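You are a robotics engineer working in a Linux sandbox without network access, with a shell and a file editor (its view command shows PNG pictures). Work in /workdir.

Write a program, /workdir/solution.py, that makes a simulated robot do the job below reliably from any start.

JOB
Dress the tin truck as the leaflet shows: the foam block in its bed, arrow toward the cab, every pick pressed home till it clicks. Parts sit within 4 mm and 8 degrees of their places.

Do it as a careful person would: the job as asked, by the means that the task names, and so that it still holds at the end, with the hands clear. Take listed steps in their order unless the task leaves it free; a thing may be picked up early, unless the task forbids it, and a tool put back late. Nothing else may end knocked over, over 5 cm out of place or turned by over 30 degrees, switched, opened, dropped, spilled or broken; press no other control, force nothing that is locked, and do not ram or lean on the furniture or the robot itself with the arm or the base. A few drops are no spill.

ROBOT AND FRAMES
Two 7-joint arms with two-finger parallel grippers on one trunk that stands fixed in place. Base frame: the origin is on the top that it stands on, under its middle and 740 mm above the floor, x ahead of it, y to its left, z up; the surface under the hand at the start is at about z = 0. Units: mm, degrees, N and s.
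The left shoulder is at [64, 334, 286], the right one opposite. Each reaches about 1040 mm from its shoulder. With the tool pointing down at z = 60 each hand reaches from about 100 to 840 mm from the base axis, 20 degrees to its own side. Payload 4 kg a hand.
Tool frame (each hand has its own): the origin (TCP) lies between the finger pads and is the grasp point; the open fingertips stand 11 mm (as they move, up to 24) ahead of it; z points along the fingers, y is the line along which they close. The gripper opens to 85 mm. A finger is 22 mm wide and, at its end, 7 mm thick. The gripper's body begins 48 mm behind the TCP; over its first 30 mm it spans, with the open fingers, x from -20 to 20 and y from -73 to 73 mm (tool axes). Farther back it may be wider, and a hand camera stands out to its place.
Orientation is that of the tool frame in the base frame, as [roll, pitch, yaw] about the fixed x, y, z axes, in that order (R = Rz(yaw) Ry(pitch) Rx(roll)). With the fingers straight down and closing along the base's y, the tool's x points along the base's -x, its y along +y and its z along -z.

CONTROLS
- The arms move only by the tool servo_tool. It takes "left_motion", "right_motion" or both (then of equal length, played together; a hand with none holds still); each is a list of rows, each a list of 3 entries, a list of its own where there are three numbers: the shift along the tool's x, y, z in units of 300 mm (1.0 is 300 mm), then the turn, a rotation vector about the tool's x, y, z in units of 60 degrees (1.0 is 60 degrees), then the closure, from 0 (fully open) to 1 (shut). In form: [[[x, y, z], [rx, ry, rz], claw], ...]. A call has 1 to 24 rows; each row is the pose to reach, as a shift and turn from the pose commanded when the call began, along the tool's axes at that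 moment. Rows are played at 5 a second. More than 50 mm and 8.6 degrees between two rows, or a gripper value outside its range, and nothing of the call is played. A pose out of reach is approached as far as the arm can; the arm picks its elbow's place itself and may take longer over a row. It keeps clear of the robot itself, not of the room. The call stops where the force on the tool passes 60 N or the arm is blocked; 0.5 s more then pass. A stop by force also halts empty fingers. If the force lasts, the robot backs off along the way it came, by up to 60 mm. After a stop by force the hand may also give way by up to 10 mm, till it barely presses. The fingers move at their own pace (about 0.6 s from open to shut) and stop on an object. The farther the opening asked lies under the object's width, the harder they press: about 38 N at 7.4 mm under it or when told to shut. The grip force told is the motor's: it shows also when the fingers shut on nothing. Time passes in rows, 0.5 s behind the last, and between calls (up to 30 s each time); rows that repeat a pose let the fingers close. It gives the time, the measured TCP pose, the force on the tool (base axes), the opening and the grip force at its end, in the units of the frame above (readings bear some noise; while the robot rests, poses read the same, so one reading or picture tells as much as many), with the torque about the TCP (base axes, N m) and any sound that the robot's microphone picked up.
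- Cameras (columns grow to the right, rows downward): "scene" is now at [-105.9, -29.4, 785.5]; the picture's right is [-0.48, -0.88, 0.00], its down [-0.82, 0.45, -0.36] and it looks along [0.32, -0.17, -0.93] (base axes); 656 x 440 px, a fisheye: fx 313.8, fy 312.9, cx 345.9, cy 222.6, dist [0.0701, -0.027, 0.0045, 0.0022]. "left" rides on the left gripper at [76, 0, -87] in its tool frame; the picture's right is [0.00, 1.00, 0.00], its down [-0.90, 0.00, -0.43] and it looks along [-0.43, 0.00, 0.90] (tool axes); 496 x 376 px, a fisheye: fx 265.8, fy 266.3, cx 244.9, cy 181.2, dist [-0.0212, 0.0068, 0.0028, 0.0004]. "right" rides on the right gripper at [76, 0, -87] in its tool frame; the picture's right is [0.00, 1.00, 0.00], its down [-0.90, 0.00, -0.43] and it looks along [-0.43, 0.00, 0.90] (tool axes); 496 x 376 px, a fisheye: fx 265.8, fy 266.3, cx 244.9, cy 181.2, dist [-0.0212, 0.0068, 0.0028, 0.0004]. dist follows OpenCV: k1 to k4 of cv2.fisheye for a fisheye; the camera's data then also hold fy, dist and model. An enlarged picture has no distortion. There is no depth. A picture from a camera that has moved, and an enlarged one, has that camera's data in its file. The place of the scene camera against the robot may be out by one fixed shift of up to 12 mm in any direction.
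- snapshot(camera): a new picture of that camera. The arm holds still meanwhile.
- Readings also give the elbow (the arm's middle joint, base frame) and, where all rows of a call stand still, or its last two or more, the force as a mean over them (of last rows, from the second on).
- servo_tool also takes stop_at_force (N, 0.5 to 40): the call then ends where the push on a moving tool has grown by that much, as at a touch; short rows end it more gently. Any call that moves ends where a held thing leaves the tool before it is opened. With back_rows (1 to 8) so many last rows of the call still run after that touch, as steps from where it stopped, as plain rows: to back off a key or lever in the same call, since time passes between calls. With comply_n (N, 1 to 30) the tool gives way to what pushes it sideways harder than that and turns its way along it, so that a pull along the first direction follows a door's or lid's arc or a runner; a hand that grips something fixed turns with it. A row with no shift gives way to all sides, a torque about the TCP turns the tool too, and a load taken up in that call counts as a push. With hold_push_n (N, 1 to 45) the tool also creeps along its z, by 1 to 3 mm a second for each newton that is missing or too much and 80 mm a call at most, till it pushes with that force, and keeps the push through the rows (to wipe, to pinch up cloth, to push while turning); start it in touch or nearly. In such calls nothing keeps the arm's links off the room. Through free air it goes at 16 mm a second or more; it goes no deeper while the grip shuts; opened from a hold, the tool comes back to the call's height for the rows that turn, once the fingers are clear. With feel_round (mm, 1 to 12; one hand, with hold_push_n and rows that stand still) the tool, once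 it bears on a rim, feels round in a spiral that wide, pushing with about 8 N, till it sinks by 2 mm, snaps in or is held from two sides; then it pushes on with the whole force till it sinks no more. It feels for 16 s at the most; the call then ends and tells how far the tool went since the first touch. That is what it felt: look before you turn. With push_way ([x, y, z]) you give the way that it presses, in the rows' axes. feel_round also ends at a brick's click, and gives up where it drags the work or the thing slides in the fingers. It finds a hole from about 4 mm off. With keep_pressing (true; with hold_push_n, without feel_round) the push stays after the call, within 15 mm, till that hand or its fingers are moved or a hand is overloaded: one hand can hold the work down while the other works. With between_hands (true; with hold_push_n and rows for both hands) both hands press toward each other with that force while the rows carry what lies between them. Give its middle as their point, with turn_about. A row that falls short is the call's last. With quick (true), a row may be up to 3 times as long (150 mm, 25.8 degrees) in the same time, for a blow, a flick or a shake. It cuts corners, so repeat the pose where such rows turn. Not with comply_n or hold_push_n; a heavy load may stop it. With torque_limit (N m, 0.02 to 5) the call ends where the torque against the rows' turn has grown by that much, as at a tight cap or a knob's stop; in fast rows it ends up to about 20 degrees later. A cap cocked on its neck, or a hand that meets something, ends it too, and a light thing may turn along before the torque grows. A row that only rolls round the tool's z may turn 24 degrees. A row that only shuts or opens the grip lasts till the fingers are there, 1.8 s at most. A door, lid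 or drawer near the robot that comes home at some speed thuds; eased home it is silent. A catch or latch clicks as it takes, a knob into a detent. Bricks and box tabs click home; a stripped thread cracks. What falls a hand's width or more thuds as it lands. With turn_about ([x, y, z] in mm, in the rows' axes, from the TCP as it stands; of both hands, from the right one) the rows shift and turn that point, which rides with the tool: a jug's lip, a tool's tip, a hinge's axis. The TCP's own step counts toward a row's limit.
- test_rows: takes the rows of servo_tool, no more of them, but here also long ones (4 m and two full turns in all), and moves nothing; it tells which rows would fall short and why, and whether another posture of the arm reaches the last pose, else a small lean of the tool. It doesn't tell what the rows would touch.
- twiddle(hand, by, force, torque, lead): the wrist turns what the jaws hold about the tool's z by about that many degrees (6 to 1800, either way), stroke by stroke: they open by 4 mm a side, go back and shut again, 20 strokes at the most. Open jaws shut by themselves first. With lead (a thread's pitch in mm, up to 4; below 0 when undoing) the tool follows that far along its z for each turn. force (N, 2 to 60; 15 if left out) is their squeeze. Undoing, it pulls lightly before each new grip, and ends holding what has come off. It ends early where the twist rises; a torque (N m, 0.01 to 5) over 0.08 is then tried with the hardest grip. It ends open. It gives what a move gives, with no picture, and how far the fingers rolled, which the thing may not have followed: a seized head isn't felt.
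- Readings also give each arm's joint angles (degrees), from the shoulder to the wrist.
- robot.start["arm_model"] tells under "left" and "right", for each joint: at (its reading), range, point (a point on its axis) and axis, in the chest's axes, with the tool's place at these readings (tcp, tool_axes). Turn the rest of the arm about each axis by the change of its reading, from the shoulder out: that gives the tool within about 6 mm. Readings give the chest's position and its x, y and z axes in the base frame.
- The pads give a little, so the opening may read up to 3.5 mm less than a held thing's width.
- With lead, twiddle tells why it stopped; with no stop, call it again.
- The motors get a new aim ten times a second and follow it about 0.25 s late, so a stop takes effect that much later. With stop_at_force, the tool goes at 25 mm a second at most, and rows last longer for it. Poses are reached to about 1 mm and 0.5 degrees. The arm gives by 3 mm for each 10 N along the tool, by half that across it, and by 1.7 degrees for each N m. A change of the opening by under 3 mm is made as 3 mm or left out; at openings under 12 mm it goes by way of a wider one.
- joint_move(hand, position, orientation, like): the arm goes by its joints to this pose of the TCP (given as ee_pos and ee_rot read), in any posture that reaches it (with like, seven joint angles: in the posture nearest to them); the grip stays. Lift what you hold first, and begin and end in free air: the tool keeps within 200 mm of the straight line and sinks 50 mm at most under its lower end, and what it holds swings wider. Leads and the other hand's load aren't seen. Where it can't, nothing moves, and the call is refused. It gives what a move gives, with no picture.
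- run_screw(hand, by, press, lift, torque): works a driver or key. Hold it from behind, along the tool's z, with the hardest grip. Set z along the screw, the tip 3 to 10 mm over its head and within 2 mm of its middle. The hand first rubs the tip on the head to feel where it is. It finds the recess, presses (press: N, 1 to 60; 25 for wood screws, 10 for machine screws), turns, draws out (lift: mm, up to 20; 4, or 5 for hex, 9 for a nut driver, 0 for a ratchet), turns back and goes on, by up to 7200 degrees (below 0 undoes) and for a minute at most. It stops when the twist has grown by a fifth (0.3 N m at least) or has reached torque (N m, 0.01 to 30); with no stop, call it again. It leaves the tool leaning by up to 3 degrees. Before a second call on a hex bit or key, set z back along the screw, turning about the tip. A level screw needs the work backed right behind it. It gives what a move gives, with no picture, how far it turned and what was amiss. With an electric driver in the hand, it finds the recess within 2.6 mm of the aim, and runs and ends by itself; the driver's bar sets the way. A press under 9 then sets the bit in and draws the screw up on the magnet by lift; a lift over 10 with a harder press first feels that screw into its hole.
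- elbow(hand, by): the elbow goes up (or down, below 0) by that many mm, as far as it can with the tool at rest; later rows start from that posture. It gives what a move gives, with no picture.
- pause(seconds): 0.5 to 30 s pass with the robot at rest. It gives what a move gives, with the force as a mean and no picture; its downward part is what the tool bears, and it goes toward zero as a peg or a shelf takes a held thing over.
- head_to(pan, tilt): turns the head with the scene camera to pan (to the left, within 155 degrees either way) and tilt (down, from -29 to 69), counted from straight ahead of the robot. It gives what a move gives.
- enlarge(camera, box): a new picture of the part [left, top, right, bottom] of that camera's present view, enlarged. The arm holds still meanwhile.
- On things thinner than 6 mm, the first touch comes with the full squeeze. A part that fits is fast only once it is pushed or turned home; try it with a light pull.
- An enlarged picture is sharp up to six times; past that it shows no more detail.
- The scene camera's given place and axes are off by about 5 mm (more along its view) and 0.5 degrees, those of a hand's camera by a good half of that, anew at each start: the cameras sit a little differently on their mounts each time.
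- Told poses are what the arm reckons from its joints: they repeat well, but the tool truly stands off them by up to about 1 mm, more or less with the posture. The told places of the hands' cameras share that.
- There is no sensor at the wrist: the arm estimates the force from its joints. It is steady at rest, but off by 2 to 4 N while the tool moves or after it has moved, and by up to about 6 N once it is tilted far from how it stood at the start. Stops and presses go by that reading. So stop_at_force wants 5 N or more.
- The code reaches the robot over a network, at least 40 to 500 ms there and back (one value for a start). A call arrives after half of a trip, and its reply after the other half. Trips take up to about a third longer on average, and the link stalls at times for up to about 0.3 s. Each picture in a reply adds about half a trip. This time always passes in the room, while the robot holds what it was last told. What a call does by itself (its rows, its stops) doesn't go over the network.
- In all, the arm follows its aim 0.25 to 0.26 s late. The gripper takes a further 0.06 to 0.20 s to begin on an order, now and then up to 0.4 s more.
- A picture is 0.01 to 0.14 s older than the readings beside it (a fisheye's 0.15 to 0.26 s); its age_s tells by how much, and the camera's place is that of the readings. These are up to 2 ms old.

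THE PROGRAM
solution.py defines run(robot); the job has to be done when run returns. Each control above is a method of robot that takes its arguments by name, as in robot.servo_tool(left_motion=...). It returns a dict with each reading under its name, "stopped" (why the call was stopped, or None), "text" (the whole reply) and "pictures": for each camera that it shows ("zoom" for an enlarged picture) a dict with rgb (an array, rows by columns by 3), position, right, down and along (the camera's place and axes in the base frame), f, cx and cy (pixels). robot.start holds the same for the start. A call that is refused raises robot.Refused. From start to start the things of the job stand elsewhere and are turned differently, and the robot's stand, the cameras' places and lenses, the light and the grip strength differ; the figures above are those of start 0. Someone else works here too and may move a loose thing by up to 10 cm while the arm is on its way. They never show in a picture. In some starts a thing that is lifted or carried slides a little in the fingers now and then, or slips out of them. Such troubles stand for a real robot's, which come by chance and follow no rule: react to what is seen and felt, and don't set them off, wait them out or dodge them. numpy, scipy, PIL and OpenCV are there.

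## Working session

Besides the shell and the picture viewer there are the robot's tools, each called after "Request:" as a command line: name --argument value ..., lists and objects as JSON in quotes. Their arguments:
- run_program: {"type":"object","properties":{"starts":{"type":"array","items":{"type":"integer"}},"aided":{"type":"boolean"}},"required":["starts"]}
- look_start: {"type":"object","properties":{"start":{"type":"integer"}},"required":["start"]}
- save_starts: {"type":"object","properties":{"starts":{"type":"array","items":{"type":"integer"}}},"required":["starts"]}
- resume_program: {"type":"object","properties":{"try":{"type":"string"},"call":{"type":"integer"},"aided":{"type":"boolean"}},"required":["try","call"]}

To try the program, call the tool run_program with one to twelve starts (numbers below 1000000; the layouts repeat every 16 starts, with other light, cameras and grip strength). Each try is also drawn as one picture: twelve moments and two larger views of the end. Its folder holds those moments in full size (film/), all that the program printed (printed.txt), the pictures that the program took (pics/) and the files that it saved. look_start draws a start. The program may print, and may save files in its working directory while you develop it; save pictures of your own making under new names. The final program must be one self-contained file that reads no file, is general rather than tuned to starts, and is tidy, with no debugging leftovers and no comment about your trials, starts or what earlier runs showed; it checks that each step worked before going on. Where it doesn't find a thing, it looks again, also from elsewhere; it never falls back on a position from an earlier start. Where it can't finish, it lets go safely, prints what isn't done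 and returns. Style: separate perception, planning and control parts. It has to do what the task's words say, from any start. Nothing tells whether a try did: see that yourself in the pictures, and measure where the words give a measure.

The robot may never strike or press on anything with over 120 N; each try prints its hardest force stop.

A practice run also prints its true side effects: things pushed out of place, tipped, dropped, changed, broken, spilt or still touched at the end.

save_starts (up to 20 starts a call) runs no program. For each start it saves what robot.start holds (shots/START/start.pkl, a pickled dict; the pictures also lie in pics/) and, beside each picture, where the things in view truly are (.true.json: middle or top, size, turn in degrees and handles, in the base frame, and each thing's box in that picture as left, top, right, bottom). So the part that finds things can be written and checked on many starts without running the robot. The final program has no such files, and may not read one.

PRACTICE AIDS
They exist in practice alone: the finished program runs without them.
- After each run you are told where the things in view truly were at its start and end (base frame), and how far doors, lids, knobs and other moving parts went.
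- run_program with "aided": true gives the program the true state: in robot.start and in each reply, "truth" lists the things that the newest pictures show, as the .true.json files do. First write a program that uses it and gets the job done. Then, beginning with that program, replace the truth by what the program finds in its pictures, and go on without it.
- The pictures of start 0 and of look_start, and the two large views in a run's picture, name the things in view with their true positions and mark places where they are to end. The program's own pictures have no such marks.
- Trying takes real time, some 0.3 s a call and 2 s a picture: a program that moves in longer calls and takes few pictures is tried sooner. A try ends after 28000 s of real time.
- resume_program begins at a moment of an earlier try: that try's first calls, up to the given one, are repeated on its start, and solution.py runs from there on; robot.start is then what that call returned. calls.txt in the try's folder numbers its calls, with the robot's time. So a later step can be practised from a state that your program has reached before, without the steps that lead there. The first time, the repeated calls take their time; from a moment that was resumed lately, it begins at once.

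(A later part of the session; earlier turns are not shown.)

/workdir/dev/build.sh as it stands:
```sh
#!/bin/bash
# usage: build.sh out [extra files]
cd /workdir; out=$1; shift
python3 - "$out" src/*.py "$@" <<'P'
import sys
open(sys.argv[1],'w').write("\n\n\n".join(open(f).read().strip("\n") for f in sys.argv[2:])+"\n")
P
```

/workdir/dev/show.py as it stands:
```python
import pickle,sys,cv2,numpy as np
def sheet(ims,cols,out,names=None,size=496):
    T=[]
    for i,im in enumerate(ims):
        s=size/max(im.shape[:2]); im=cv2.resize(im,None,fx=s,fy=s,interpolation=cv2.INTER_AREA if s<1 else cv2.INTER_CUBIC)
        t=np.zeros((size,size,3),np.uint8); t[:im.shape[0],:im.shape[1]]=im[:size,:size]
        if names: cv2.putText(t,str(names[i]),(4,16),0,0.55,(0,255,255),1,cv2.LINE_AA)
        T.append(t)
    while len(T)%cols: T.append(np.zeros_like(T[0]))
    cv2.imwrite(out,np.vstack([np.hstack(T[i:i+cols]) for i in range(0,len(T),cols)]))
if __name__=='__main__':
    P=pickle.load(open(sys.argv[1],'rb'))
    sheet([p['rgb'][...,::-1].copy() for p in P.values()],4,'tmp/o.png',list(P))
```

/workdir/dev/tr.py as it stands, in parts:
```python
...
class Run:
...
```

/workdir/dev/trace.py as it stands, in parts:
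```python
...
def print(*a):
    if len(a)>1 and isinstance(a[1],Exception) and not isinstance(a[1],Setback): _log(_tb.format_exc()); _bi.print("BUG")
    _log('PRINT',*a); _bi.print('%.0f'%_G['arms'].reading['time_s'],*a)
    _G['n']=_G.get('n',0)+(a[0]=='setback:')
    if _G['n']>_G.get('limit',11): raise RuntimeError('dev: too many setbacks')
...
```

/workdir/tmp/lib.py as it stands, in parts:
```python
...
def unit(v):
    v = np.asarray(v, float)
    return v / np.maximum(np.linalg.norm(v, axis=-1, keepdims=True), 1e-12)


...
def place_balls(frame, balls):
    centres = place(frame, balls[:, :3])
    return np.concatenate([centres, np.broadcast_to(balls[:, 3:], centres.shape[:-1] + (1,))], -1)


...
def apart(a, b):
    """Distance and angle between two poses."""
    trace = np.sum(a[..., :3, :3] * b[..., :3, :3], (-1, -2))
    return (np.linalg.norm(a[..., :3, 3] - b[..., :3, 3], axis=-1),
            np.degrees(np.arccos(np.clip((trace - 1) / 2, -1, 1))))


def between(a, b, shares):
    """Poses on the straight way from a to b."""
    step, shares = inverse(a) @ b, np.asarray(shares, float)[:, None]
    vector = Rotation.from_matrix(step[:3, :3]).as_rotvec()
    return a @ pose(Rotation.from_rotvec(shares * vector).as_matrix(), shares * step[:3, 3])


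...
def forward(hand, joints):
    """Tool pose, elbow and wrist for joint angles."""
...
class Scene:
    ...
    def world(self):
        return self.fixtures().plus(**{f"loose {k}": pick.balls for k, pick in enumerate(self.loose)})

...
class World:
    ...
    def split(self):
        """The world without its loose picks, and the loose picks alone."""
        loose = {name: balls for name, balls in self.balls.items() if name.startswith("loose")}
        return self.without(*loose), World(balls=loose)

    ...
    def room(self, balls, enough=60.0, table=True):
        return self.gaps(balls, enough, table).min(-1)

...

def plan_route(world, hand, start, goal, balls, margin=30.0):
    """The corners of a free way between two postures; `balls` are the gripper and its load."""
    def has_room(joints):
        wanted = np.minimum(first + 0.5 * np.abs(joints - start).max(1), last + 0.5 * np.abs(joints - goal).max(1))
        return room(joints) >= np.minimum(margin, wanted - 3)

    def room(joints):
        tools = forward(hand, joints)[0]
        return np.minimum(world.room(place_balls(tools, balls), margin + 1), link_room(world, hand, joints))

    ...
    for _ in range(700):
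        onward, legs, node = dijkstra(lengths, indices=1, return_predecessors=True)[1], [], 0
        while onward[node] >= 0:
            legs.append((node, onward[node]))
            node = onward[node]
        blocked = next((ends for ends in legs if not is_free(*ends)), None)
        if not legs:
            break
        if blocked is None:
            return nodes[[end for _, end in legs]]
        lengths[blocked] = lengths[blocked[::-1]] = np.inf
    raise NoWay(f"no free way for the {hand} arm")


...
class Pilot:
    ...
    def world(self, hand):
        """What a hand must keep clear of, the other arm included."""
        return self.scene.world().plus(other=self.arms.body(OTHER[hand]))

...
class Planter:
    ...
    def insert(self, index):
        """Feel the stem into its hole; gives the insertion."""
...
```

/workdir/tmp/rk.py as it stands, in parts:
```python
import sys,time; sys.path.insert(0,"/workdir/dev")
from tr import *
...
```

Request:
resume_program --try "023_start56" --call 593 --aided true

```text
start 56: the program ran to its end; ended at 1261 s after 27 calls; force stops 0; side effects: dt tall is still touched; picture: runs/027_start56/film.png
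truly, at the start (base frame, mm): bare tin truck middle [245.0, -143.0, 124.0], turned 90.0 degrees; floral foam block middle [440.0, -533.0, 56.0], turned 73.0 degrees; orange blossom pick middle [493.0, -333.0, 23.0], turned 95.0 degrees; orange blossom pick middle [251.0, 144.0, 23.0], turned 9.0 degrees; purple blossom pick middle [421.0, -356.0, 23.0], turned 25.0 degrees; purple blossom pick middle [504.0, -142.0, 23.0], turned -61.0 degrees; yellow blossom pick middle [507.0, -239.0, 23.0], turned -154.0 degrees; short red leaf pick middle [206.0, -398.0, 6.0], turned 58.0 degrees; short red leaf pick middle [375.0, -60.0, 32.0], turned -146.0 degrees; tall green leaf pick middle [162.0, -733.0, 6.0], turned -147.0 degrees; tall green leaf pick middle [320.0, -705.0, 6.0], turned 83.0 degrees; pink pumpkin pick middle [103.0, -534.0, 27.0], turned -136.0 degrees; cream pumpkin pick middle [410.0, -138.0, 49.0], turned 90.0 degrees; black sign pick middle [211.0, -541.0, 69.0], turned 82.0 degrees; long pick rack middle [410.0, -100.0, 17.0], turned 90.0 degrees; truck leaflet middle [-55.0, -633.0, 133.0], turned 91.0 degrees
truly, at the end (base frame, mm): bare tin truck middle [245.0, -91.0, 124.0], turned 90.0 degrees; floral foam block middle [246.0, -219.0, 102.0], turned 90.0 degrees; orange blossom pick middle [291.0, -189.0, 138.0], turned -11.0 degrees; orange blossom pick middle [201.0, -241.0, 138.0], turned 120.0 degrees; purple blossom pick middle [291.0, -241.0, 138.0], turned -179.0 degrees; purple blossom pick middle [201.0, -189.0, 138.0], turned -142.0 degrees; yellow blossom pick middle [246.0, -287.0, 138.0], turned -60.0 degrees; short red leaf pick middle [289.0, -285.0, 175.0], turned -90.0 degrees; short red leaf pick middle [203.0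, -285.0, 175.0], turned -91.0 degrees; tall green leaf pick middle [166.0, -103.0, 268.0], turned -90.0 degrees; tall green leaf pick middle [291.0, -150.0, 196.0], turned -90.0 degrees; pink pumpkin pick middle [246.0, -169.0, 176.0], turned -43.0 degrees; cream pumpkin pick middle [246.0, -233.0, 173.0], turned 55.0 degrees; black sign pick middle [211.0, -541.0, 69.0], turned 82.0 degrees; bare truck rear wheels middle [245.0, -233.0, 40.0], turned to 74.3 degrees (shut 0.0, open 360.0); bare truck front wheels middle [245.0, 42.0, 40.0], turned to 74.3 degrees (shut 0.0, open 360.0)
truly, parts that move: bare truck rear wheels turns from 0 (shut) to 360 (open) degrees: 74.3 at the start, 74.3 to 74.3 on the way, 74.3 at the end; bare truck front wheels turns from 0 (shut) to 360 (open) degrees: 74.3 at the start, 74.3 to 74.3 on the way, 74.3 at the end
[ 35.5  23.3 -13.3  90.6 -36.8  83.2 -90.6] [183.4 -77.9 326.9] [[245.0, -91.0, 124.0], [124.0, -101.0, 266.0], [291.0, -150.0, 196.0]]
[ 41.4  22.5 -11.4  88.6 -31.6  83.7 -75.8] [173.9 -76.1 321. ] [[245.0, -91.0, 124.0], [120.0, -90.0, 253.0], [291.0, -150.0, 196.0]]
[ 46.5  21.7 -10.7  86.6 -26.   83.7 -61.2] [167.1 -75.6 317.5] [[245.0, -91.0, 124.0], [121.0, -82.0, 243.0], [291.0, -150.0, 196.0]]
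[ 52.   21.1  -9.2  84.3 -20.7  84.3 -46.7] [164.4 -77.  317.8] [[245.0, -91.0, 124.0], [127.0, -78.0, 238.0], [291.0, -150.0, 196.0]]
[ 57.1  20.2  -8.4  82.3 -15.1  84.5 -32.2] [162.7 -80.  322. ] [[245.0, -91.0, 124.0], [136.0, -77.0, 238.0], [291.0, -150.0, 196.0]]
[ 62.8  19.7  -7.3  79.8  -9.3  85.3 -17.8] [161.6 -85.8 329.4] [[245.0, -91.0, 124.0], [146.0, -82.0, 243.0], [291.0, -150.0, 196.0]]
[69.7 18.9 -3.9 77.6 -4.5 85.9 -2.4] [161.4 -94.1 340.8] [[245.0, -91.0, 124.0], [157.0, -91.0, 253.0], [291.0, -150.0, 196.0]]
[73.8 18.1 -4.5 75.8  1.6 85.8 11.4] [ 160.2 -103.4  355.5] [[245.0, -91.0, 124.0], [166.0, -104.0, 268.0], [291.0, -150.0, 196.0]]
home 0 t 1260 cpu 1 mem 105 pics 0
```

```bash
cd /workdir && grep -h "refused" runs/02[23]*/log.txt | cut -c1-330 | awk '{ $1="";$2="";$3=""; print}' | head -12; grep -c refused runs/02[23]*/log.txt; cat > tmp/a.py <<'E'
from tr import *
for n,run in ((56,'023'),(58,'023'),(62,'023'),(41,'022'),(46,'022'),(42,'022'),(40,'022')):
    R=Run(n,run)
    for m in R.moves:
        if m[0]=='joint_move' and m[7]: print(n,m[8],m[2],m[5],m[7][:60])
    res=np.array([(m[6],*np.abs(m[5]-m[2]),m[8]) for m in R.moves if m[0]=='joint_move'])
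    if n==56:
        r=res[res[:,1:8].max(1)>60]
        for x in r[np.argsort(r[:,1:8].max(1))][::2]: print('%.1f %.2f'%(x[0],x[0]-x[1:8].max()/20),x[1:].round().astype(int))
E
export OMP_NUM_THREADS=1; PYTHONPATH=$PYTHONPATH:dev python tmp/a.py | head -70;  grep -h "joint_move.*stopped" runs/*/log.txt | cut -c1-200 | head
```

```text
   refused l [66. 32. 0. 56. 1. 81. -5.] [ 54. 43. 0. 37. -9. 89. -144.] [ -54. 25. 2. 60. -1. 95. -101.] : it found no way there; nothing moved
   refused l [ 90. 13. 4. 127. 103. 48. 21.] [ 57. 36. 6. 49. 11. 46. -61.] [-55. 25. -0. 60. 0. 95. 140.] : it found no way there; nothing moved
   refused l [ 56. 36. 5. 49. 12. 46. -61.] [ 60. 53. 0. 35. -17. 86. -111.] [-55. 25. -0. 60. 0. 95. 140.] : it found no way there; nothing moved
   refused l [ 66. 10. -8. 102. 38. 43. 83.] [ 62. 52. 0. 41. -20. 67. -132.] [-55. 25. -0. 60. 0. 95. -41.] : it found no way there; nothing moved
   refused l [ 64. 31. -4. 71. 8. 56. -24.] [ 62. 52. 0. 41. -20. 67. -132.] [-55. 25. -0. 60. 0. 95. -41.] : it found no way there; nothing moved
   refused l [ 38. 9. -6. 103. -38. 43. 149.] [ 58. 46. 0. 43. -17. 66. -145.] [-56. 25. -1. 60. 0. 95. -78.] : it found no way there; nothing moved
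   refused l [ 58. 72. 3. 30. -8. 42. -82.] [63. 10. 0. 97. 12. 49. 35.] [-55. 25. 0. 60. -0. 95. 76.] : it found no way there; nothing moved
   refused l [ 33. 5. -9. 99. -13. 61. 104.] [ 60. 44. 0. 47. -9. 74. -149.] [-55. 25. 0. 60. -0. 95. 108.] : it found no way there; nothing moved
   refused l [ 12. 35. -0. 52. -28. 96. -46.] [ 65. 45. 0. 54. 15. 56. 147.] [-55. 25. -0. 60. 0. 95. -30.] : it found no way there; nothing moved
   refused l [76. 12. -2. 88. 10. 67. 56.] [ 59. 39. 0. 38. -20. 67. -72.] [-55. 25. 0. 60. -0. 95. 134.] : it found no way there; nothing moved
   refused l [ 33. 5. -8. 99. -15. 62. 105.] [ 59. 44. 0. 48. -10. 73. -147.] [-55. 25. 1. 60. -0. 95. 108.] : it found no way there; nothing moved
runs/022_start40/log.txt:0
runs/022_start41/log.txt:3
runs/022_start42/log.txt:3
runs/022_start46/log.txt:2
runs/023_start56/log.txt:0
runs/023_start57/log.txt:0
runs/023_start58/log.txt:2
runs/023_start62/log.txt:1
56 708 [-54.5  25.    1.3  60.   -0.6  95.    8.6] [-5.   7.4  6.3 81.6  0.8 96.2 13.6] stopped (right hand): the held thing left the tool; the comm
3.4 0.38 [ 60  19   6  22  24   3  13 665]
3.7 0.67 [ 61  44   2  50  12  15   1 601]
3.5 0.45 [ 26  25   1  61  30   3   7 381]
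5.3 2.22 [ 2 25 11  9 30 11 62 99]
4.2 1.10 [ 62  48   3  58  24  28   0 291]
4.0 0.87 [  0   5   4  25  63   2   3 270]
3.8 0.65 [ 63  30   0  20   0   4   1 406]
4.2 0.98 [ 60  64   1  12  13  29  10 438]
4.1 0.82 [ 20  48   4  29  31   6  66 313]
4.3 0.99 [ 15   7   0  37  61  66  66 282]
3.8 0.38 [ 54  20   2  68  16  26   0 254]
3.9 0.41 [ 13  16   0  70  39   1  36 435]
4.1 0.59 [ 49  38   4  70   0  33   1 315]
4.4 0.85 [ 5  7 10 22  0 20 71  2]
4.4 0.84 [  9  34   2   2  59   9  71 101]
4.8 1.17 [ 27   8   6  42  72  37  15 269]
4.6 0.94 [ 12  36   6  14  73  10  23 676]
4.6 0.93 [  2  12   5  36  73  15   6 547]
4.1 0.38 [ 74   7  12   5  22  28  17 233]
4.6 0.84 [ 14  49   4   5  75  12  24 471]
4.8 1.02 [ 2 32  1 54  4 60 76 86]
4.8 0.86 [  0  10   2   7  24   0  79 148]
4.5 0.49 [ 80  20   8   7  22  23  67 232]
5.6 1.55 [ 25  67   5  28  81  10   0 451]
4.9 0.83 [ 47  16   0  36  18  39  81 407]
5.0 0.86 [ 16  19   6  37  19  17  83 558]
5.3 0.98 [ 55   2   0  31  86  18  37 535]
7.4 2.98 [ 44   2   2   3  44  60  89 545]
5.4 0.95 [ 27  10  15  52  89  57  64 338]
5.3 0.79 [ 63  20   4  15   9   5  90 590]
10.9 6.13 [95 27  6  4  2 22  6 37]
5.8 0.79 [ 43  28   6  26   5   4 100 100]
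5.5 0.28 [104  43   3  19   7  39  37 162]
6.2 0.79 [ 11   8   2   8  15   5 108 491]
7.1 1.21 [ 46   5  13  18  43   4 118 603]
7.1 0.96 [ 38   2   7   8  19  21 123 591]
9.9 3.23 [  1  12   3   1   7  13 133 361]
9.7 0.86 [ 13   2   0  14  16  23 177 538]
58 242 [-49.2  35.3  -1.2 125.3  -5.3  61.4  86.3] [-47.5  28.   -3.4 117.3  -9.5  75.   91.7] stopped (right hand): the held thing left the tool; the comm
42 637 [ 32.2  65.4  -5.1  30.5 -62.3 100.  100.5] [ 40.4  27.6  -4.3  81.5 -39.1  59.3  78.3] stopped (left hand): the held thing left the tool; the comma
42 734 [ 76.5  20.1 -13.5 127.1  23.1  72.9 127. ] [ 77.5  32.1  -3.6 124.4  23.5  65.3 140.4] stopped (right hand): the force on the tool passed its limit
1600.4 #637 p155   joint_move left [ 40.  28.  -4.  82. -39.  59.  78.] [ 49.  16.   0.  89. -16.  61.  41.] stopped (left hand): the held thing left the tool; the commanded pose is now the measured o
1827.8 #734 p209   joint_move right [ 78.  32.  -4. 124.  24.  65. 140.] [ 77.  35.  -0. 125.  22.  61. 147.] stopped (right hand): the force on the tool passed its limit at 70 N (the readings are fro
1464.9 #708 p145   joint_move right [-5.  7.  6. 82.  1. 96. 14.] [ 72. -23.  -0. 111.   5. 105.  20.] stopped (right hand): the held thing left the tool; the commanded pose is now the measured one th
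 569.2 #242 p62   joint_move right [-48.  28.  -3. 117. -10.  75.  92.] [-45.  20.  -6. 108. -15.  91.  98.] stopped (right hand): the held thing left the tool; the commanded pose is now the measured 
```

```bash
cd /workdir && cat > tmp/a.py <<'E'
from tr import *
import re
def stats(h,a,b):
    P=forward(h,np.linspace(a,b,41))[0][:,:3,3]; d=unit(P[-1]-P[0]); s=np.clip((P-P[0])@d,0,np.linalg.norm(P[-1]-P[0]))
    return min(P[0,2],P[-1,2])-P[:,2].min(), np.linalg.norm(P-P[0]-s[:,None]*d,axis=1).max()
for f in glob.glob('runs/02[23]*/log.txt'):
    for l in open(f):
        if 'refused' in l:
            a,b=[np.array(x.split(),float) for x in re.findall(r'\[([^\]]*)\]',l)[:2]]; print('ref',np.round(stats('left',a,b)),np.abs(a-b).max())
A=np.array
print('637',stats('left',A([32.2,65.4,-5.1,30.5,-62.3,100.,100.5]),A([49,16,0,89,-16,61,41.])))
print('603',stats('left',A([30,23,-15,94,-42,82,-106.]),A([75,18,0,76,1,86,12.])))
print('708',stats('right',A([-54.5,25,1.3,60,-.6,95,8.6]),A([72,-23,0,111,5,105,20.])))
print('242',stats('right',A([-49.2,35.3,-1.2,125.3,-5.3,61.4,86.3]),A([-45,20,-6,108,-15,91,98.])))
for n in (58,62):
    R=Run(n,'023'); r=np.array([(*stats(m[1],m[2],m[5]),np.abs(m[2]-m[5]).max(),m[6]) for m in R.moves if m[0]=='joint_move'])
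    print(len(r),'time',r[:,3].sum(),[(k,(r[:,0]>k).sum()) for k in (3,8,15,30,50)],[(k,(r[:,1]>k).sum()) for k in (20,40,80,150)],[(k,int(np.ceil(r[:,2]/k).sum())) for k in (25,35,45,60)])
E
export OMP_NUM_THREADS=1; PYTHONPATH=$PYTHONPATH:dev python tmp/a.py
```

```text
ref [0. 4.] 139.0
ref [ 0. 42.] 92.0
ref [ 0. 33.] 50.0
ref [ 0. 37.] 252.0
ref [ 0. 16.] 215.0
ref [0. 3.] 108.0
ref [ 0. 27.] 294.0
ref [ 0. 56.] 117.0
ref [ 0. 38.] 253.0
ref [ 0. 54.] 193.0
ref [ 0. 25.] 128.0
637 (np.float64(4.392522570491167), np.float64(33.610293095072194))
603 (np.float64(18.302617153921858), np.float64(28.211506648739608))
708 (np.float64(0.0), np.float64(205.76086162883064))
242 (np.float64(0.0), np.float64(14.095773230168378))
247 time 939.9000000000001 [(3, np.int64(44)), (8, np.int64(26)), (15, np.int64(21)), (30, np.int64(6)), (50, np.int64(1))] [(20, np.int64(114)), (40, np.int64(63)), (80, np.int64(21)), (150, np.int64(2))] [(25, 588), (35, 455), (45, 390), (60, 316)]
237 time 888.9000000000004 [(3, np.int64(38)), (8, np.int64(27)), (15, np.int64(16)), (30, np.int64(6)), (50, np.int64(2))] [(20, np.int64(111)), (40, np.int64(64)), (80, np.int64(22)), (150, np.int64(5))] [(25, 575), (35, 448), (45, 375), (60, 308)]
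```

```bash
cd /workdir && cat > tmp/a.py <<'E'
from tr import *
A=np.array
for h,a,s,b in (('left',A([32.2,65.4,-5.1,30.5,-62.3,100.,100.5]),A([40.4,27.6,-4.3,81.5,-39.1,59.3,78.3]),A([49,16,0,89,-16,61,41.])),
  ('right',A([-54.5,25,1.3,60,-.6,95,8.6]),A([-5.,7.4,6.3,81.6,.8,96.2,13.6]),A([72,-23,0,111,5,105,20.])),
  ('right',A([-49.2,35.3,-1.2,125.3,-5.3,61.4,86.3]),A([-47.5,28,-3.4,117.3,-9.5,75,91.7]),A([-45,20,-6,108,-15,91,98.]))):
    Ta,Ts,Tb=(forward(h,x)[0] for x in (a,s,b)); t=np.linspace(0,1,101); print(Ta[:3,3],Ts[:3,3],Tb[:3,3])
    for name,T in (('cart',between(Ta,Tb,t)),('joint',forward(h,np.linspace(a,b,101))[0])):
        d,an=apart(T,Ts); print(name,'pos',t[d.argmin()],'%.0f'%d.min(),(Ts-T[d.argmin()])[:3,3],'ang',t[an.argmin()],'%.1f'%an.min())
E
export OMP_NUM_THREADS=1; PYTHONPATH=$PYTHONPATH:dev python tmp/a.py; grep -B6 -A3 "#637 p155   joint_move" runs/022_start42/log.txt | cut -c1-260
```

```text
[ 426.7 -245.3  316.2] [ 354.8 -189.7  315.7] [329.9 -94.2 319. ]
cart pos 0.48 31 [-25.4 -16.9  -1.8] ang 0.61 4.9
joint pos 0.61 4 [-0.8  0.1  3.7] ang 0.56 13.4
[ 340.3 -733.1  385.3] [ 393.3 -399.   400.9] [ 109.5 -261.9  383.9]
cart pos 0.53 195 [175.3  84.4  16.3] ang 0.36 4.2
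joint pos 0.36 16 [ -5.3  -3.2 -15.2] ang 0.36 0.7
[ 174.7 -417.4  103.7] [ 225.1 -418.4  167. ] [ 268.7 -396.3  258.9]
cart pos 0.44 15 [  9.1 -10.3  -5. ] ang 0.41000000000000003 0.8
joint pos 0.46 2 [-0.8 -2.2  0.6] ang 0.46 0.4
1585.7 #631 p155     . l [ 394.3 -274.1  178.3] F [ 2.7 -2.   3.5] gap 21.9 0.0  
1587.2 #632 p155     . l [ 394.1 -273.9  177.2] F [ 1.5 -2.4  1.6] gap 5.9 20.0  
1590.5 #633 p155     . l [ 423.2 -246.5  194.1] F [ 1.1 -2.3  0.7] gap 5.1 19.5  
1593.7 #634 p155     . l [ 424.  -246.4  248. ] F [ 1.7 -2.3 -1.9] gap 5.7 20.1  
1593.7 #634 p155  hand_over <face z94 lean15 bite9.0 op24>
1595.4 #635 p155     . r [ 341.7 -732.1  385. ] F [0.3 0.3 0.5] gap 24.0 0.1  
1600.4 #637 p155   joint_move left [ 40.  28.  -4.  82. -39.  59.  78.] [ 49.  16.   0.  89. -16.  61.  41.] stopped (left hand): the held thing left the tool; the commanded pose is now the measured one None
1600.4 #637 p155   park right
1604.6 #639 p155     . l [326.9 -94.4 318.5] F [ 1.1 -2.   2.4] gap 14.0 0.0  
1606.5 #640 p155  !! hand_over the red leaf has slipped out of the fingers
```

```bash
cd /workdir && cat > tmp/e.py <<'E'
import sys; sys.path.insert(0,'/workdir/dev'); from ed import *
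sub('50','''def plan_route(''','''def short_legs(world, hand, start, goal, balls):
    """The ends of the legs of an even move, the shorter the less room there is: on a long leg the robot may stray."""
    length = np.abs(goal - start).max()
    joints = np.linspace(start, goal, int(length / 3) + 2)[1:]
    longest = np.maximum(30, 0.7 * world.room(place_balls(forward(hand, joints)[0], balls), 130))
    progress = np.cumsum(length / len(joints) / longest)
    marks = np.linspace(0, progress[-1], int(progress[-1]) + 2)[1:-1]
    return [*joints[np.searchsorted(progress, marks)], goal]


def plan_route(''')
sub('50','''        if blocked is None:
            return nodes[[end for _, end in legs]]
''','''        if blocked is None:
            return [end for a, b in legs for end in short_legs(world, hand, nodes[a], nodes[b], balls)]
''')
sub('50','"""The corners of a free way between two postures;','"""The postures along a free way from one to another;')
E
python tmp/e.py; awk '$2>="#330" && $2<="#372" && length($2)==4' runs/023_start56/log.txt | grep -v "inhand\|truth\| park " | cut -c1-200 | head -30; echo; awk '$2>="#596" && $2<="#626" && length($2)==4' runs/023_start62/log.txt | grep -v "inhand\|truth\| park " | cut -c1-200 | head -30;
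```

```text
 689.9 #330 p80   = aim_again [[ 411.7 -132.8   68.7] z[-10 -46 -88] x[ 18  87 -47]] 
 691.8 #331 p80     . r [ 414.6 -121.3   90.9] F [-2.9  0.1  1.3] gap 64.2 0.1  
 693.8 #332 p80     . r [ 411.6 -133.    69.1] F [-0.4  0.2  1.2] gap 64.2 0.0  
 695.5 #333 p80     . r [ 412.  -132.5   69.2] F [-0.5  0.5  1.4] gap 48.6 17.7  
 698.5 #334 p80     . r [ 451.7 -126.9   85.8] F [-0.4 -0.3  0.8] gap 48.6 18.7  
 701.5 #335 p80     . r [ 451.4 -125.3  140.6] F [-2.9  0.3  0. ] gap 48.6 17.9  
 701.5 #335 p80  show 5
 711.7 #338 p80   joint_move left [  38.    0.  -11.  127.  -90.   33. -113.] [  50.    0.    0.  127.  -90.   33. -113.] None None
 711.7 #339 p81   follow_foam True [-1.1 -0.2  0.9] 0.1 [ 246.4 -272.1   46.3]
 711.7 #339 p81   measure
 711.7 #341 p83  insert 5
 715.9 #343 p83     . r [ 249.2 -282.3  228.2] F [-0.9 -2.   2.4] gap 48.6 18.5  
 716.9 #344 p83     . r [ 249.5 -281.8  221.9] F [-3.  -0.8  1.1] gap 48.6 18.0  
 721.5 #345 p83     . r [ 249.6 -281.3  207.6] F [-2.6 -0.2  0. ] gap 48.6 18.1  
 723.0 #346 p83     . r [ 249.5 -281.6  199.4] F [-3.1 -1.   0.8] gap 48.6 18.3  
 723.0 #346 p83  = insert <ins yaw52 short3 c0.1> 
 724.4 #347 p83    . r [ 249.4 -281.6  199.4] F [-2.6 -1.8  0.8] gap 56.2 0.1  
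 726.0 #348 p83  press_round <cream pumpkin [ 246. -285.  173.] ax[  0   0 100] s0.00 sp9.0 err[ 0.1 -0.2  3.7] dt0(t0)> 5
 729.2 #350 p83     . r [ 246.1 -285.3  274.7] F [-1.3  0.4  1.7] gap 22.4 0.1  
 731.3 #351 p83     . r [ 245.8 -285.   237.1] F [-1.8 -1.3  1.6] gap 22.4 0.0  
 731.3 #351 p83   push_home right [[ 246.  -285.2  225. ] z[   0    0 -100] x[87 50  0]]
 733.5 #352 p83      . r [ 246.5 -285.3  226.1] F [-1.4 -0.6 11. ] gap 22.4 0.1  
 734.3 #353 p83      . r [ 246.5 -285.3  225.2] F [-3.9 -0.4 12.7] gap 22.4 0.4  snap
 735.2 #354 p83   = push_home True 
 736.2 #355 p83 plant 6
 736.2 #355 p83  examine <pink pumpkin [ 107. -539.   27.] ax[-59  81   0] s0.68 sp4.1 err[ 1.2 -0.5  0.2] dt6(t84)>
 739.3 #356 p83   joint_move right [-24.   3.  13. 122.  14.  67.  36.] [-31.   3.   6. 122.  14.  67.  34.] None None
 744.6 #360 p85  = examine (<pink pumpkin [ 106. -538.   27.] ax[-59  80  10] s0.83 sp1.1 err[-0.1 -0.2  0.6] dt0(t84)>,()) 
 744.6 #360 p85  = best_taking <right <stem z-18 lean-100 bite10.0 op22> c0.4 dep[0. 0. 0.]> 
 744.6 #360 p85  take <pink pumpkin [ 106. -538.   27.] ax[-59  80  10] s0.83 sp1.1 err[-0.1 -0.2  0.6] dt0(t84)> <right <stem z-18 lean-100 bite10.0 op22> c0.4 dep[0. 0. 0.]> ()

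1336.9 #596 p132  = examine (<green leaf [ 297. -475.  101.] ax[  0   0 100] s0.74 sp1.1 err[-0.2 -0.2  2.4] dt0(t0) dyaw-0>,()) 
1336.9 #596 p132  = best_taking <right <face z136 lean15 bite9.0 op24> c1.7 dep[-4. 20.  2.]> cpu3
1336.9 #596 p132  take <green leaf [ 297. -475.  101.] ax[  0   0 100] s0.74 sp1.1 err[-0.2 -0.2  2.4] dt0(t0) dyaw-0> <right <face z136 lean15 bite9.0 op24> c1.7 dep[-4. 20.  2.]> ()
1341.8 #597 p132     . r [ 351.5 -503.9  227.8] F [-1.6  0.4  0.8] gap 24.1 0.0  
1345.9 #599 p132   aim_again right <green leaf [ 297. -475.  101.] ax[  0   0 100] s0.74 sp1.1 err[-0.2 -0.2  2.4] dt0(t0) dyaw-0> <face z136 lean15 bite9.0 op24> ()
1345.9 #600 p133   = aim_again [[ 300.5 -473.9  186.5] z[-26  -6 -96] x[ 94  23 -26]] 
1348.0 #601 p133     . r [ 307.  -472.2  211. ] F [-0.3 -0.3  1.5] gap 24.1 0.1  
1350.0 #602 p133     . r [ 300.4 -473.9  186.7] F [-0.5 -1.1  1.3] gap 24.1 0.0  
1351.3 #603 p133     . r [ 301.2 -475.1  187.1] F [ 1.4 -3.4  4. ] gap 7.9 20.9  
1355.9 #604 p133     . r [ 296.6 -455.2  258.1] F [-0.3  0.8 -0.2] gap 7.6 20.8  
1355.9 #604 p133  show 10
1368.0 #609 p134   follow_foam True [ 1.6  0.7 -0. ] 0.5 [ 343.5 -196.2   46.7]
1368.0 #609 p134   measure
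1368.0 #611 p136  insert 10
1372.7 #613 p136     . r [ 297.7 -122.2  324.9] F [ 0.8 -2.   0.4] gap 7.6 20.0  
1373.8 #614 p136     . r [ 297.8 -122.2  318.8] F [ 1.7 -2.6  0.8] gap 7.6 21.0  
1378.5 #615 p136     . r [ 298.3 -122.   304.4] F [ 0.4 -2.1  0.8] gap 7.6 21.3  
1380.5 #616 p136     . r [ 298.1 -122.2  292.8] F [-0.9 -1.1  1.2] gap 7.6 21.0  
1380.5 #616 p136  = insert <ins yaw90 short0 c0.1> 
1380.5 #616 p136  push_home right [[ 298.  -122.2  285.5] z[  7 -26 -96] x[  3  97 -26]]
1382.4 #617 p136     . r [ 298.1 -122.2  285.4] F [-1.2 -1.8  7.9] gap 7.6 20.8  
1384.1 #619 p136     . r [ 298.1 -121.8  284.3] F [-0.2 -2.2 11. ] gap 7.6 21.0  snap
1384.9 #620 p136  = push_home True 
1386.6 #621 p136    . r [ 298.3 -121.5  284.5] F [ 0.2 -1.9  1.3] gap 14.4 0.1  
1388.3 #622 p136 plant 11
1388.3 #622 p136  examine <sign [ 297. -550.   68.] ax[  1  -1 100] s0.49 sp2.3 err[  6.5 -26.8  -1.4] dt1(t0) dyaw2>
```

```bash
cd /workdir; wc -l src/*; cat src/54_grips.py
```

```text
    32 src/00_head.py
    94 src/10_geometry.py
    91 src/20_robot.py
   157 src/30_things.py
   161 src/40_picture.py
   263 src/42_large.py
   273 src/44_picks.py
    93 src/46_scene.py
   183 src/50_world.py
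   111 src/52_views.py
   281 src/54_grips.py
    69 src/56_room.py
   133 src/60_control.py
    68 src/62_moves.py
   210 src/70_looking.py
   111 src/72_foam.py
    76 src/73_shifting.py
   176 src/74_handling.py
   234 src/76_planting.py
    89 src/80_job.py
  2905 total
# =============================================================================
# Planning: how to take a pick, pass it between the hands, and bring it to its hole
# =============================================================================

STAND_OFF, LIFT = 55.0, 70.0
HANDOVER_COST = 6.0
MEETING_SPOTS = np.array([(x, y, z) for x, z in ((170, 230), (200, 320), (330, 330)) for y in (-130, 0, 110)], float)


@dataclass(eq=False)
class Grip:
    """A way to hold a pick."""
    part: str             # "stem", a round "head", or the "face" of a flat one
    tool: np.ndarray      # the tool's pose in the pick's frame
    width: float          # of what lies between the fingers
    opening: float        # of the fingers as they come
    bite: float           # how far the fingertips reach past the middle of that
    cost: float

    @property
    def release(self):
        """The opening that lets the pick go."""
        return max(self.width + 6, 14)

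    @property
    def middle(self):
        """The middle of what is gripped, in the tool frame."""
        return (fingertip(self.width) - self.bite) * Z


@dataclass(eq=False)
class Taking:
    hand: str
    grip: Grip
    departure: np.ndarray    # the shifts that bring the pick clear
    cost: float


@dataclass(eq=False)
class Insertion:
    frame: np.ndarray        # of the pick when it is home
    short: float             # how far short of home the fingers let it go
    cost: float


def make_grip(part, height, lean, roll, width, opening, bite, cost):
    """The hand leans from the pick's axis toward its x; at a lean above zero the camera is on the tip's side."""
    tool = turn(Z, roll) @ shift(height * Z) @ turn(Y, lean) @ turn(X, 180) @ shift((bite - fingertip(width)) * Z)
    return Grip(part, tool, width, opening, bite, cost)


def spun(grip, rolls):
    return [replace(grip, tool=tool) for tool in turn(Z, rolls) @ grip.tool]


@functools.lru_cache(maxsize=None)
def planting_grips(kind):
    """Grips on the head from which the tip can be seen and guided."""
    if kind.flat:
        return [make_grip("face", kind.top - (13 if kind is SIGN else 22), lean, roll, kind.girth, 24, 9,
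                          abs(lean - 10) / 25) for lean in (-30, -15, 0, 15, 30, 45) for roll in (0, 180)]
    return [make_grip("head", kind.head, lean, 0, kind.girth, kind.girth + 14, 9, abs(lean - 28) / 12)
            for lean in (18, 28, 38, 48)]


@functools.lru_cache(maxsize=None)
def passing_grips(kind):
    """Grips, at one roll, that serve to hand a pick on."""
    grips = [make_grip("stem", height, lean, 0, 5, opening, 10,
                       abs(abs(lean) - 90) / 30 + 0.5 * (height < 0 and kind.flat) + toll)
             for height in kind.bare for lean in np.outer([-1, 1], [55, 70, 80, 90, 100, 110, 125]).ravel()
             for opening, toll in ((22, 0), (14, 2), (10, 5))]
    if not kind.flat:
        grips += [make_grip("head", kind.head, lean, 0, kind.girth, kind.girth + spare, 10, 0.5 + 2 * (spare < 10))
                  for lean in (-135, -115, -90, -65, -35, 0, 65, 90, 115, 135) for spare in (14, 8)]
    return grips


def spares_pick(kind, grip, tools):
    """Whether the hand, at these poses in a pick's frame, touches nothing of it but what it grips."""
    if grip.part != "stem":
        return np.ones(len(tools), bool)
    thick = World(balls={"pick": kind.balls[kind.balls[:, 3] > 2.5]})
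    return thick.room(place_balls(tools, hand_balls(grip.width)), 3, table=False) > 0


def backed(tools, distances):
    """The tool poses drawn back along their fingers, as (pose, distance)."""
    return tools[..., None, :, :] @ shift(-np.outer(distances, Z))


def departures(world, pick):
    """The best ways, as shifts, along which a pick comes clear, and their costs: up, or first over the table."""
    heading = np.degrees(np.arctan2(pick.frame[1, 2], pick.frame[0, 2]))
    sides = turn(Z, heading + np.arange(0, 360, 22.5))[:, :3, 0]
    stretches = [0 * Z] + [side * length + 1.5 * Z for length in (20, 40, 60, 85, 120, 170) for side in sides]
    ways = np.array([np.vstack([np.linspace(0 * Z, stretch, 9), np.linspace(stretch, stretch + LIFT * Z, 7)[1:]])
                     for stretch in stretches])
    gaps = world.gaps(place_balls(shift(ways), pick.balls), 10, table=False)
    scrape = np.maximum(0, np.minimum(gaps[:, :1], 0) - gaps).max((1, 2))
    costs = 0.03 * np.linalg.norm(stretches, axis=1) + scrape
    best = [k for k in np.argsort(costs) if scrape[k] < scrape.min() + 7][:12]
    return ways[best], costs[best]


def grips_in_reach(world, hand, pick, grip):
    """The rolls of a grip that fit a resting pick, as (cost, grip) pairs; the bite gives way to the table."""
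    kind, (solid, loose) = pick.kind, world.split()
    level = np.degrees(np.arctan2(pick.frame[2, 1], pick.frame[2, 0]))
    rolls = np.zeros(1) if grip.part == "face" else level + np.arange(0, 360, 6)
    tools = pick.frame @ turn(Z, rolls) @ grip.tool
    tools = tools[tools[:, 2, 2] < -0.15]
    back = np.maximum(0, 0.6 - world.headroom(place_balls(tools, hand_balls(grip.width)))) / -tools[:, 2, 2]
    back += np.maximum(0, -1 - world.headroom(place_balls(tools, hand_balls(grip.opening))) + back * tools[:, 2, 2])
    tools, bites = tools @ shift(-np.outer(back, Z)), grip.bite - back
    joints = posture(hand, backed(tools, [0, STAND_OFF]))
    corner = bites * abs(grip.tool[2, 0]) + FINGER_HALF_WIDTH * abs(grip.tool[2, 2])    # past the pick's axis
    good = ((corner > 2.5 if grip.part == "stem" else bites > 4.5) & (joint_room(joints).min(1) > 3)
            & (effort(joints[:, 0], joints[:, 1]) < 1))
    good[good] = spares_pick(kind, grip, inverse(pick.frame) @ tools[good])
    tools, bites, joints = tools[good], bites[good], joints[good]
    balls = place_balls(backed(tools, [0, 10, 22, 36, STAND_OFF]), hand_balls(grip.opening))
    room, slack = (part.room(balls, 12, table=False).min(1) for part in (solid, loose))
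    costs = (grip.cost + 0.5 * np.maximum(0, 9 - room) + np.maximum(0, 4 - room) + 0.6 * np.maximum(0, 6 - slack)
             + 0.8 * np.maximum(0, 6 - bites) + posture_cost(joints).max(1) + 2 * (1 + tools[:, 2, 2]) ** 2)
    return [(costs[k], replace(grip, tool=inverse(pick.frame) @ tools[k], bite=bites[k], cost=0.0))
            for k in np.flatnonzero((room > -0.5) & (slack > -3))]


def takings(world, pick):
    """Ways of taking a resting pick that differ from each other, the cheapest first."""
    found, solid, (ways, tolls) = [], world.split()[0], departures(world, pick)
    for hand in HANDS:
        options = [option for grip in passing_grips(pick.kind) + planting_grips(pick.kind)
                   for option in grips_in_reach(world, hand, pick, grip)]
        taken = np.zeros((0, 4, 4))
        for cost, grip in sorted(options, key=lambda option: option[0])[:400]:
            distance, angle = apart(taken, grip.tool)
            tool = pick.frame @ grip.tool
            if (np.any((distance < 14) & (angle < 14)) or len(taken) >= 24
                    or not reachable(world, hand, backed(tool, [0, STAND_OFF]), 3.0, 8.0)[0].all()):
                continue
            carried = shift(ways[:, 2::2]) @ tool
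            free = ((solid.room(place_balls(carried, hand_balls(grip.width)), 3, table=False).min(1) > 0.5)
                    & reachable(world, hand, carried[:, [3, -1]], 3.0, 8.0)[0].all(1))
            if free.any():
                found.append(Taking(hand, grip, ways[free.argmax(), [8, -1]], cost + tolls[free.argmax()]))
                taken = np.concatenate([taken, grip.tool[None]])
    return sorted(found, key=lambda taking: taking.cost)


def best_insertion(world, hand, kind, grip, hole, start=None):
    """The best way to bring a pick so held into the hole, or None."""
    if grip.part == "stem" or grip.tool[2, 2] > -0.55:
        return None
    frames = hole @ turn(Z, np.array([0.0, 180.0]) if kind.flat else np.arange(0, 360, 7.5))
    good, joints = reachable(world, hand, shift(np.outer([-6, 90], Z)) @ (frames @ grip.tool)[:, None], 6.0)
    good = good.all(1) & (effort(joints[:, 0], joints[:, 1]) < 1)
    frames, joints, best = frames[good], joints[good], None
    for depth, toll in [(kind.foot, 0)] if kind.flat else [(21, 0), (17, 0.5), (14, 1.5), (11, 4)]:
        tools = shift((kind.foot - depth) * Z) @ frames @ grip.tool
        coming = place_balls(shift(np.outer([0, 10, 22, 36, 55, 80], Z)) @ tools[:, None], hand_balls(grip.width))
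        going = place_balls(backed(tools, [0, 10, 22, 36]), hand_balls(grip.release))
        room = world.room(np.concatenate([coming, going], 1), 10).min(1)
        costs = toll + 0.7 * np.maximum(0, 6 - room) + posture_cost(joints).max(1)
        if start is not None:
            costs += 0.2 * effort(start, joints[:, 0])
        for k in np.flatnonzero(room > 0.5):
            if best is None or costs[k] < best.cost:
                best = Insertion(frames[k], kind.foot - depth, costs[k])
    return best


def pressing_poses(kind, hole):
    """Tool poses whose fingertips rest on a round pick that is home, their costs, and the fingers' gap."""
    gap = 22 if kind in (CREAM, PINK) else 0
    leans = np.array([0.0, -8, 8])
    tools = turn(Z, ROLLS)[:, None] @ turn(Y, leans) @ turn(X, 180)
    return hole @ shift(kind.head * Z) @ tools @ shift((kind.head - kind.top - fingertip(gap)) * Z), np.abs(leans), gap


def handover_room(giver, takers):
    """The room between two hands on one pick while the second comes and the first goes, for each taker's grip."""
    tools, taker = np.array([grip.tool for grip in takers]), takers[0]
    going = place_balls(backed(giver.tool, [0, 15, 35]), hand_balls(giver.release + 4))
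    giving = np.vstack([place_balls(giver.tool, hand_balls(giver.width)), *going])
    taking = np.vstack([hand_balls(taker.width),
                        *place_balls(shift(-np.outer([0, 15, 35], Z)), hand_balls(taker.opening))])
    fingers = World(balls={"giver": giving[giving[:, 3] < 12]}).room(place_balls(tools, taking[taking[:, 3] < 12]), 12, False)
    return np.minimum(fingers, np.minimum(ball_room(place_balls(tools, taking[taking[:, 3] >= 12]), giving),
                                          ball_room(place_balls(tools, taking), giving[giving[:, 3] >= 12])))


def find_meeting(world, hand, kind, giver, taker, starts, used=()):
    """The pick's frame at which the other hand can best take it over, or None. `starts` are the arms' joints."""
    frames = shift(MEETING_SPOTS)[:, None] @ attitudes(120, 18, 360) @ shift(-kind.head * Z)
    frames = frames.reshape(-1, 4, 4)
    frames = frames[((frames @ giver.tool)[:, 2, 2] < 0.2) & ((frames @ taker.tool)[:, 2, 2] < 0.2)]
    for side, grip in ((hand, giver), (OTHER[hand], taker)):
        frames = frames[joint_room(posture(side, frames @ grip.tool)) > 10]
    costs = 0.006 * frames[:, 2, 3] + staleness(hand, frames @ giver.tool, used)
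    for side, grip in ((hand, giver), (OTHER[hand], taker)):
        joints = posture(side, frames @ grip.tool)
        costs += 0.4 * effort(starts[side], joints) + posture_cost(joints) + (frames @ grip.tool @ CAMERA_MOUNT)[:, 2, 2]
    order = np.argsort(costs)[:600]
    for part in np.array_split(frames[order], 10):
        arms, good = [], np.ones(len(part), bool)
        for side, grip in ((hand, giver), (OTHER[hand], taker)):
            tools = backed(part @ grip.tool, [0, STAND_OFF + 20])
            reach, joints = reachable(world, side, tools, 8.0, 30.0)
            hands = place_balls(tools, hand_balls(grip.opening))
            good &= reach.all(1) & (effort(joints[:, 0], joints[:, 1]) < 1) & (world.room(hands).min(1) > 35)
            arms.append((arm_balls(side, joints[:, 0])[1], hands[:, 0]))
        (links, gripper), (other_links, other_gripper) = arms
        good &= ball_room(links, np.concatenate([other_links, other_gripper], 1)) > 30
        good &= (ball_room(gripper, other_links) > 30) & (world.room(place_balls(part, kind.balls)) > 35)
        if good.any():
            return part[good.argmax()]
    return None


class Relay:
    """Finds the chain of grips that leads from a pick's first grip to its hole."""

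    def __init__(self, world, kind, hole, starts):
        self.world, self.kind, self.hole, self.starts = world, kind, hole, starts
        self.last = {}
        for hand in HANDS:
            ways = [(grip, best_insertion(world, hand, kind, grip, hole)) for grip in planting_grips(kind)]
            self.last[hand] = [replace(grip, cost=grip.cost + way.cost) for grip, way in ways if way]

    def takers(self, giver, grips, rolls):
        """Those of the grips, at their best rolls, that can take over from `giver`; the cheapest first."""
        found = []
        for grip in grips:
            turned = spun(grip, rolls)
            room = handover_room(giver, turned)
            spread = angle_between(giver.tool[:3, 2], np.array([other.tool[:3, 2] for other in turned]))
            costs = grip.cost + HANDOVER_COST + 0.4 * np.maximum(0, 12 - room) + 0.03 * np.abs(spread - 105)
            found += [replace(turned[k], cost=costs[k]) for k in np.argsort(costs + 99 * (room < 3))[:2] if room[k] >= 3]
        return sorted(found, key=lambda grip: grip.cost)

    def chains(self, hand, grip, handovers):
        """Lists of the grips that may follow `grip` with that many handovers, with their costs."""
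        if handovers == 0:
            way = best_insertion(self.world, hand, self.kind, grip, self.hole) if sees_tip(self.kind, grip) else None
            return [(way.cost, [])] if way else []
        if handovers == 1:
            rolls = np.zeros(1) if self.kind.flat else ROLLS
            return [(taker.cost, [taker]) for taker in self.takers(grip, self.last[OTHER[hand]], rolls)[:4]]
        middles = [middle for middle in passing_grips(self.kind) if middle.cost < 0.6
                   and spares_pick(self.kind, middle, middle.tool[None])[0]]
        return [(middle.cost + cost, [middle, *rest]) for middle in self.takers(grip, middles, ROLLS[::2])[:4]
                for cost, rest in self.chains(OTHER[hand], middle, 1)[:2]]

    def can_meet(self, hand, grips):
        for giver, taker in zip(grips, grips[1:]):
            if find_meeting(self.world, hand, self.kind, giver, taker, self.starts) is None:
                return False
            hand = OTHER[hand]
        return True

    def best(self, options):
        """The best of some takings (None if none leads to the hole), and the grips that follow it."""
        best = (np.inf, None, None)
        for handovers in range(3):
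            hopeful = [option for option in options if option.cost + handovers * HANDOVER_COST < best[0]]
            hopeful = [option for hand in HANDS for part in ("stem", "head", "face") for option in
                       [one for one in hopeful if (one.hand, one.grip.part) == (hand, part)][:(24, 8, 3)[handovers]]]
            chains = [(option.cost + cost, option, rest) for option in hopeful
                      for cost, rest in self.chains(option.hand, option.grip, handovers)]
            for cost, option, rest in sorted(chains, key=lambda item: item[0])[:12]:
                if cost < best[0] and self.can_meet(option.hand, [option.grip, *rest]):
                    best = (cost, option, rest)
        return best[1:]


def sees_tip(kind, grip):
    """Whether a grip leaves the stem in the view of the hand's own camera."""
    eye = (grip.tool @ CAMERA_MOUNT)[:3, 3]
    return kind.flat or angle_between(eye - kind.head * Z, Z) > 50
```

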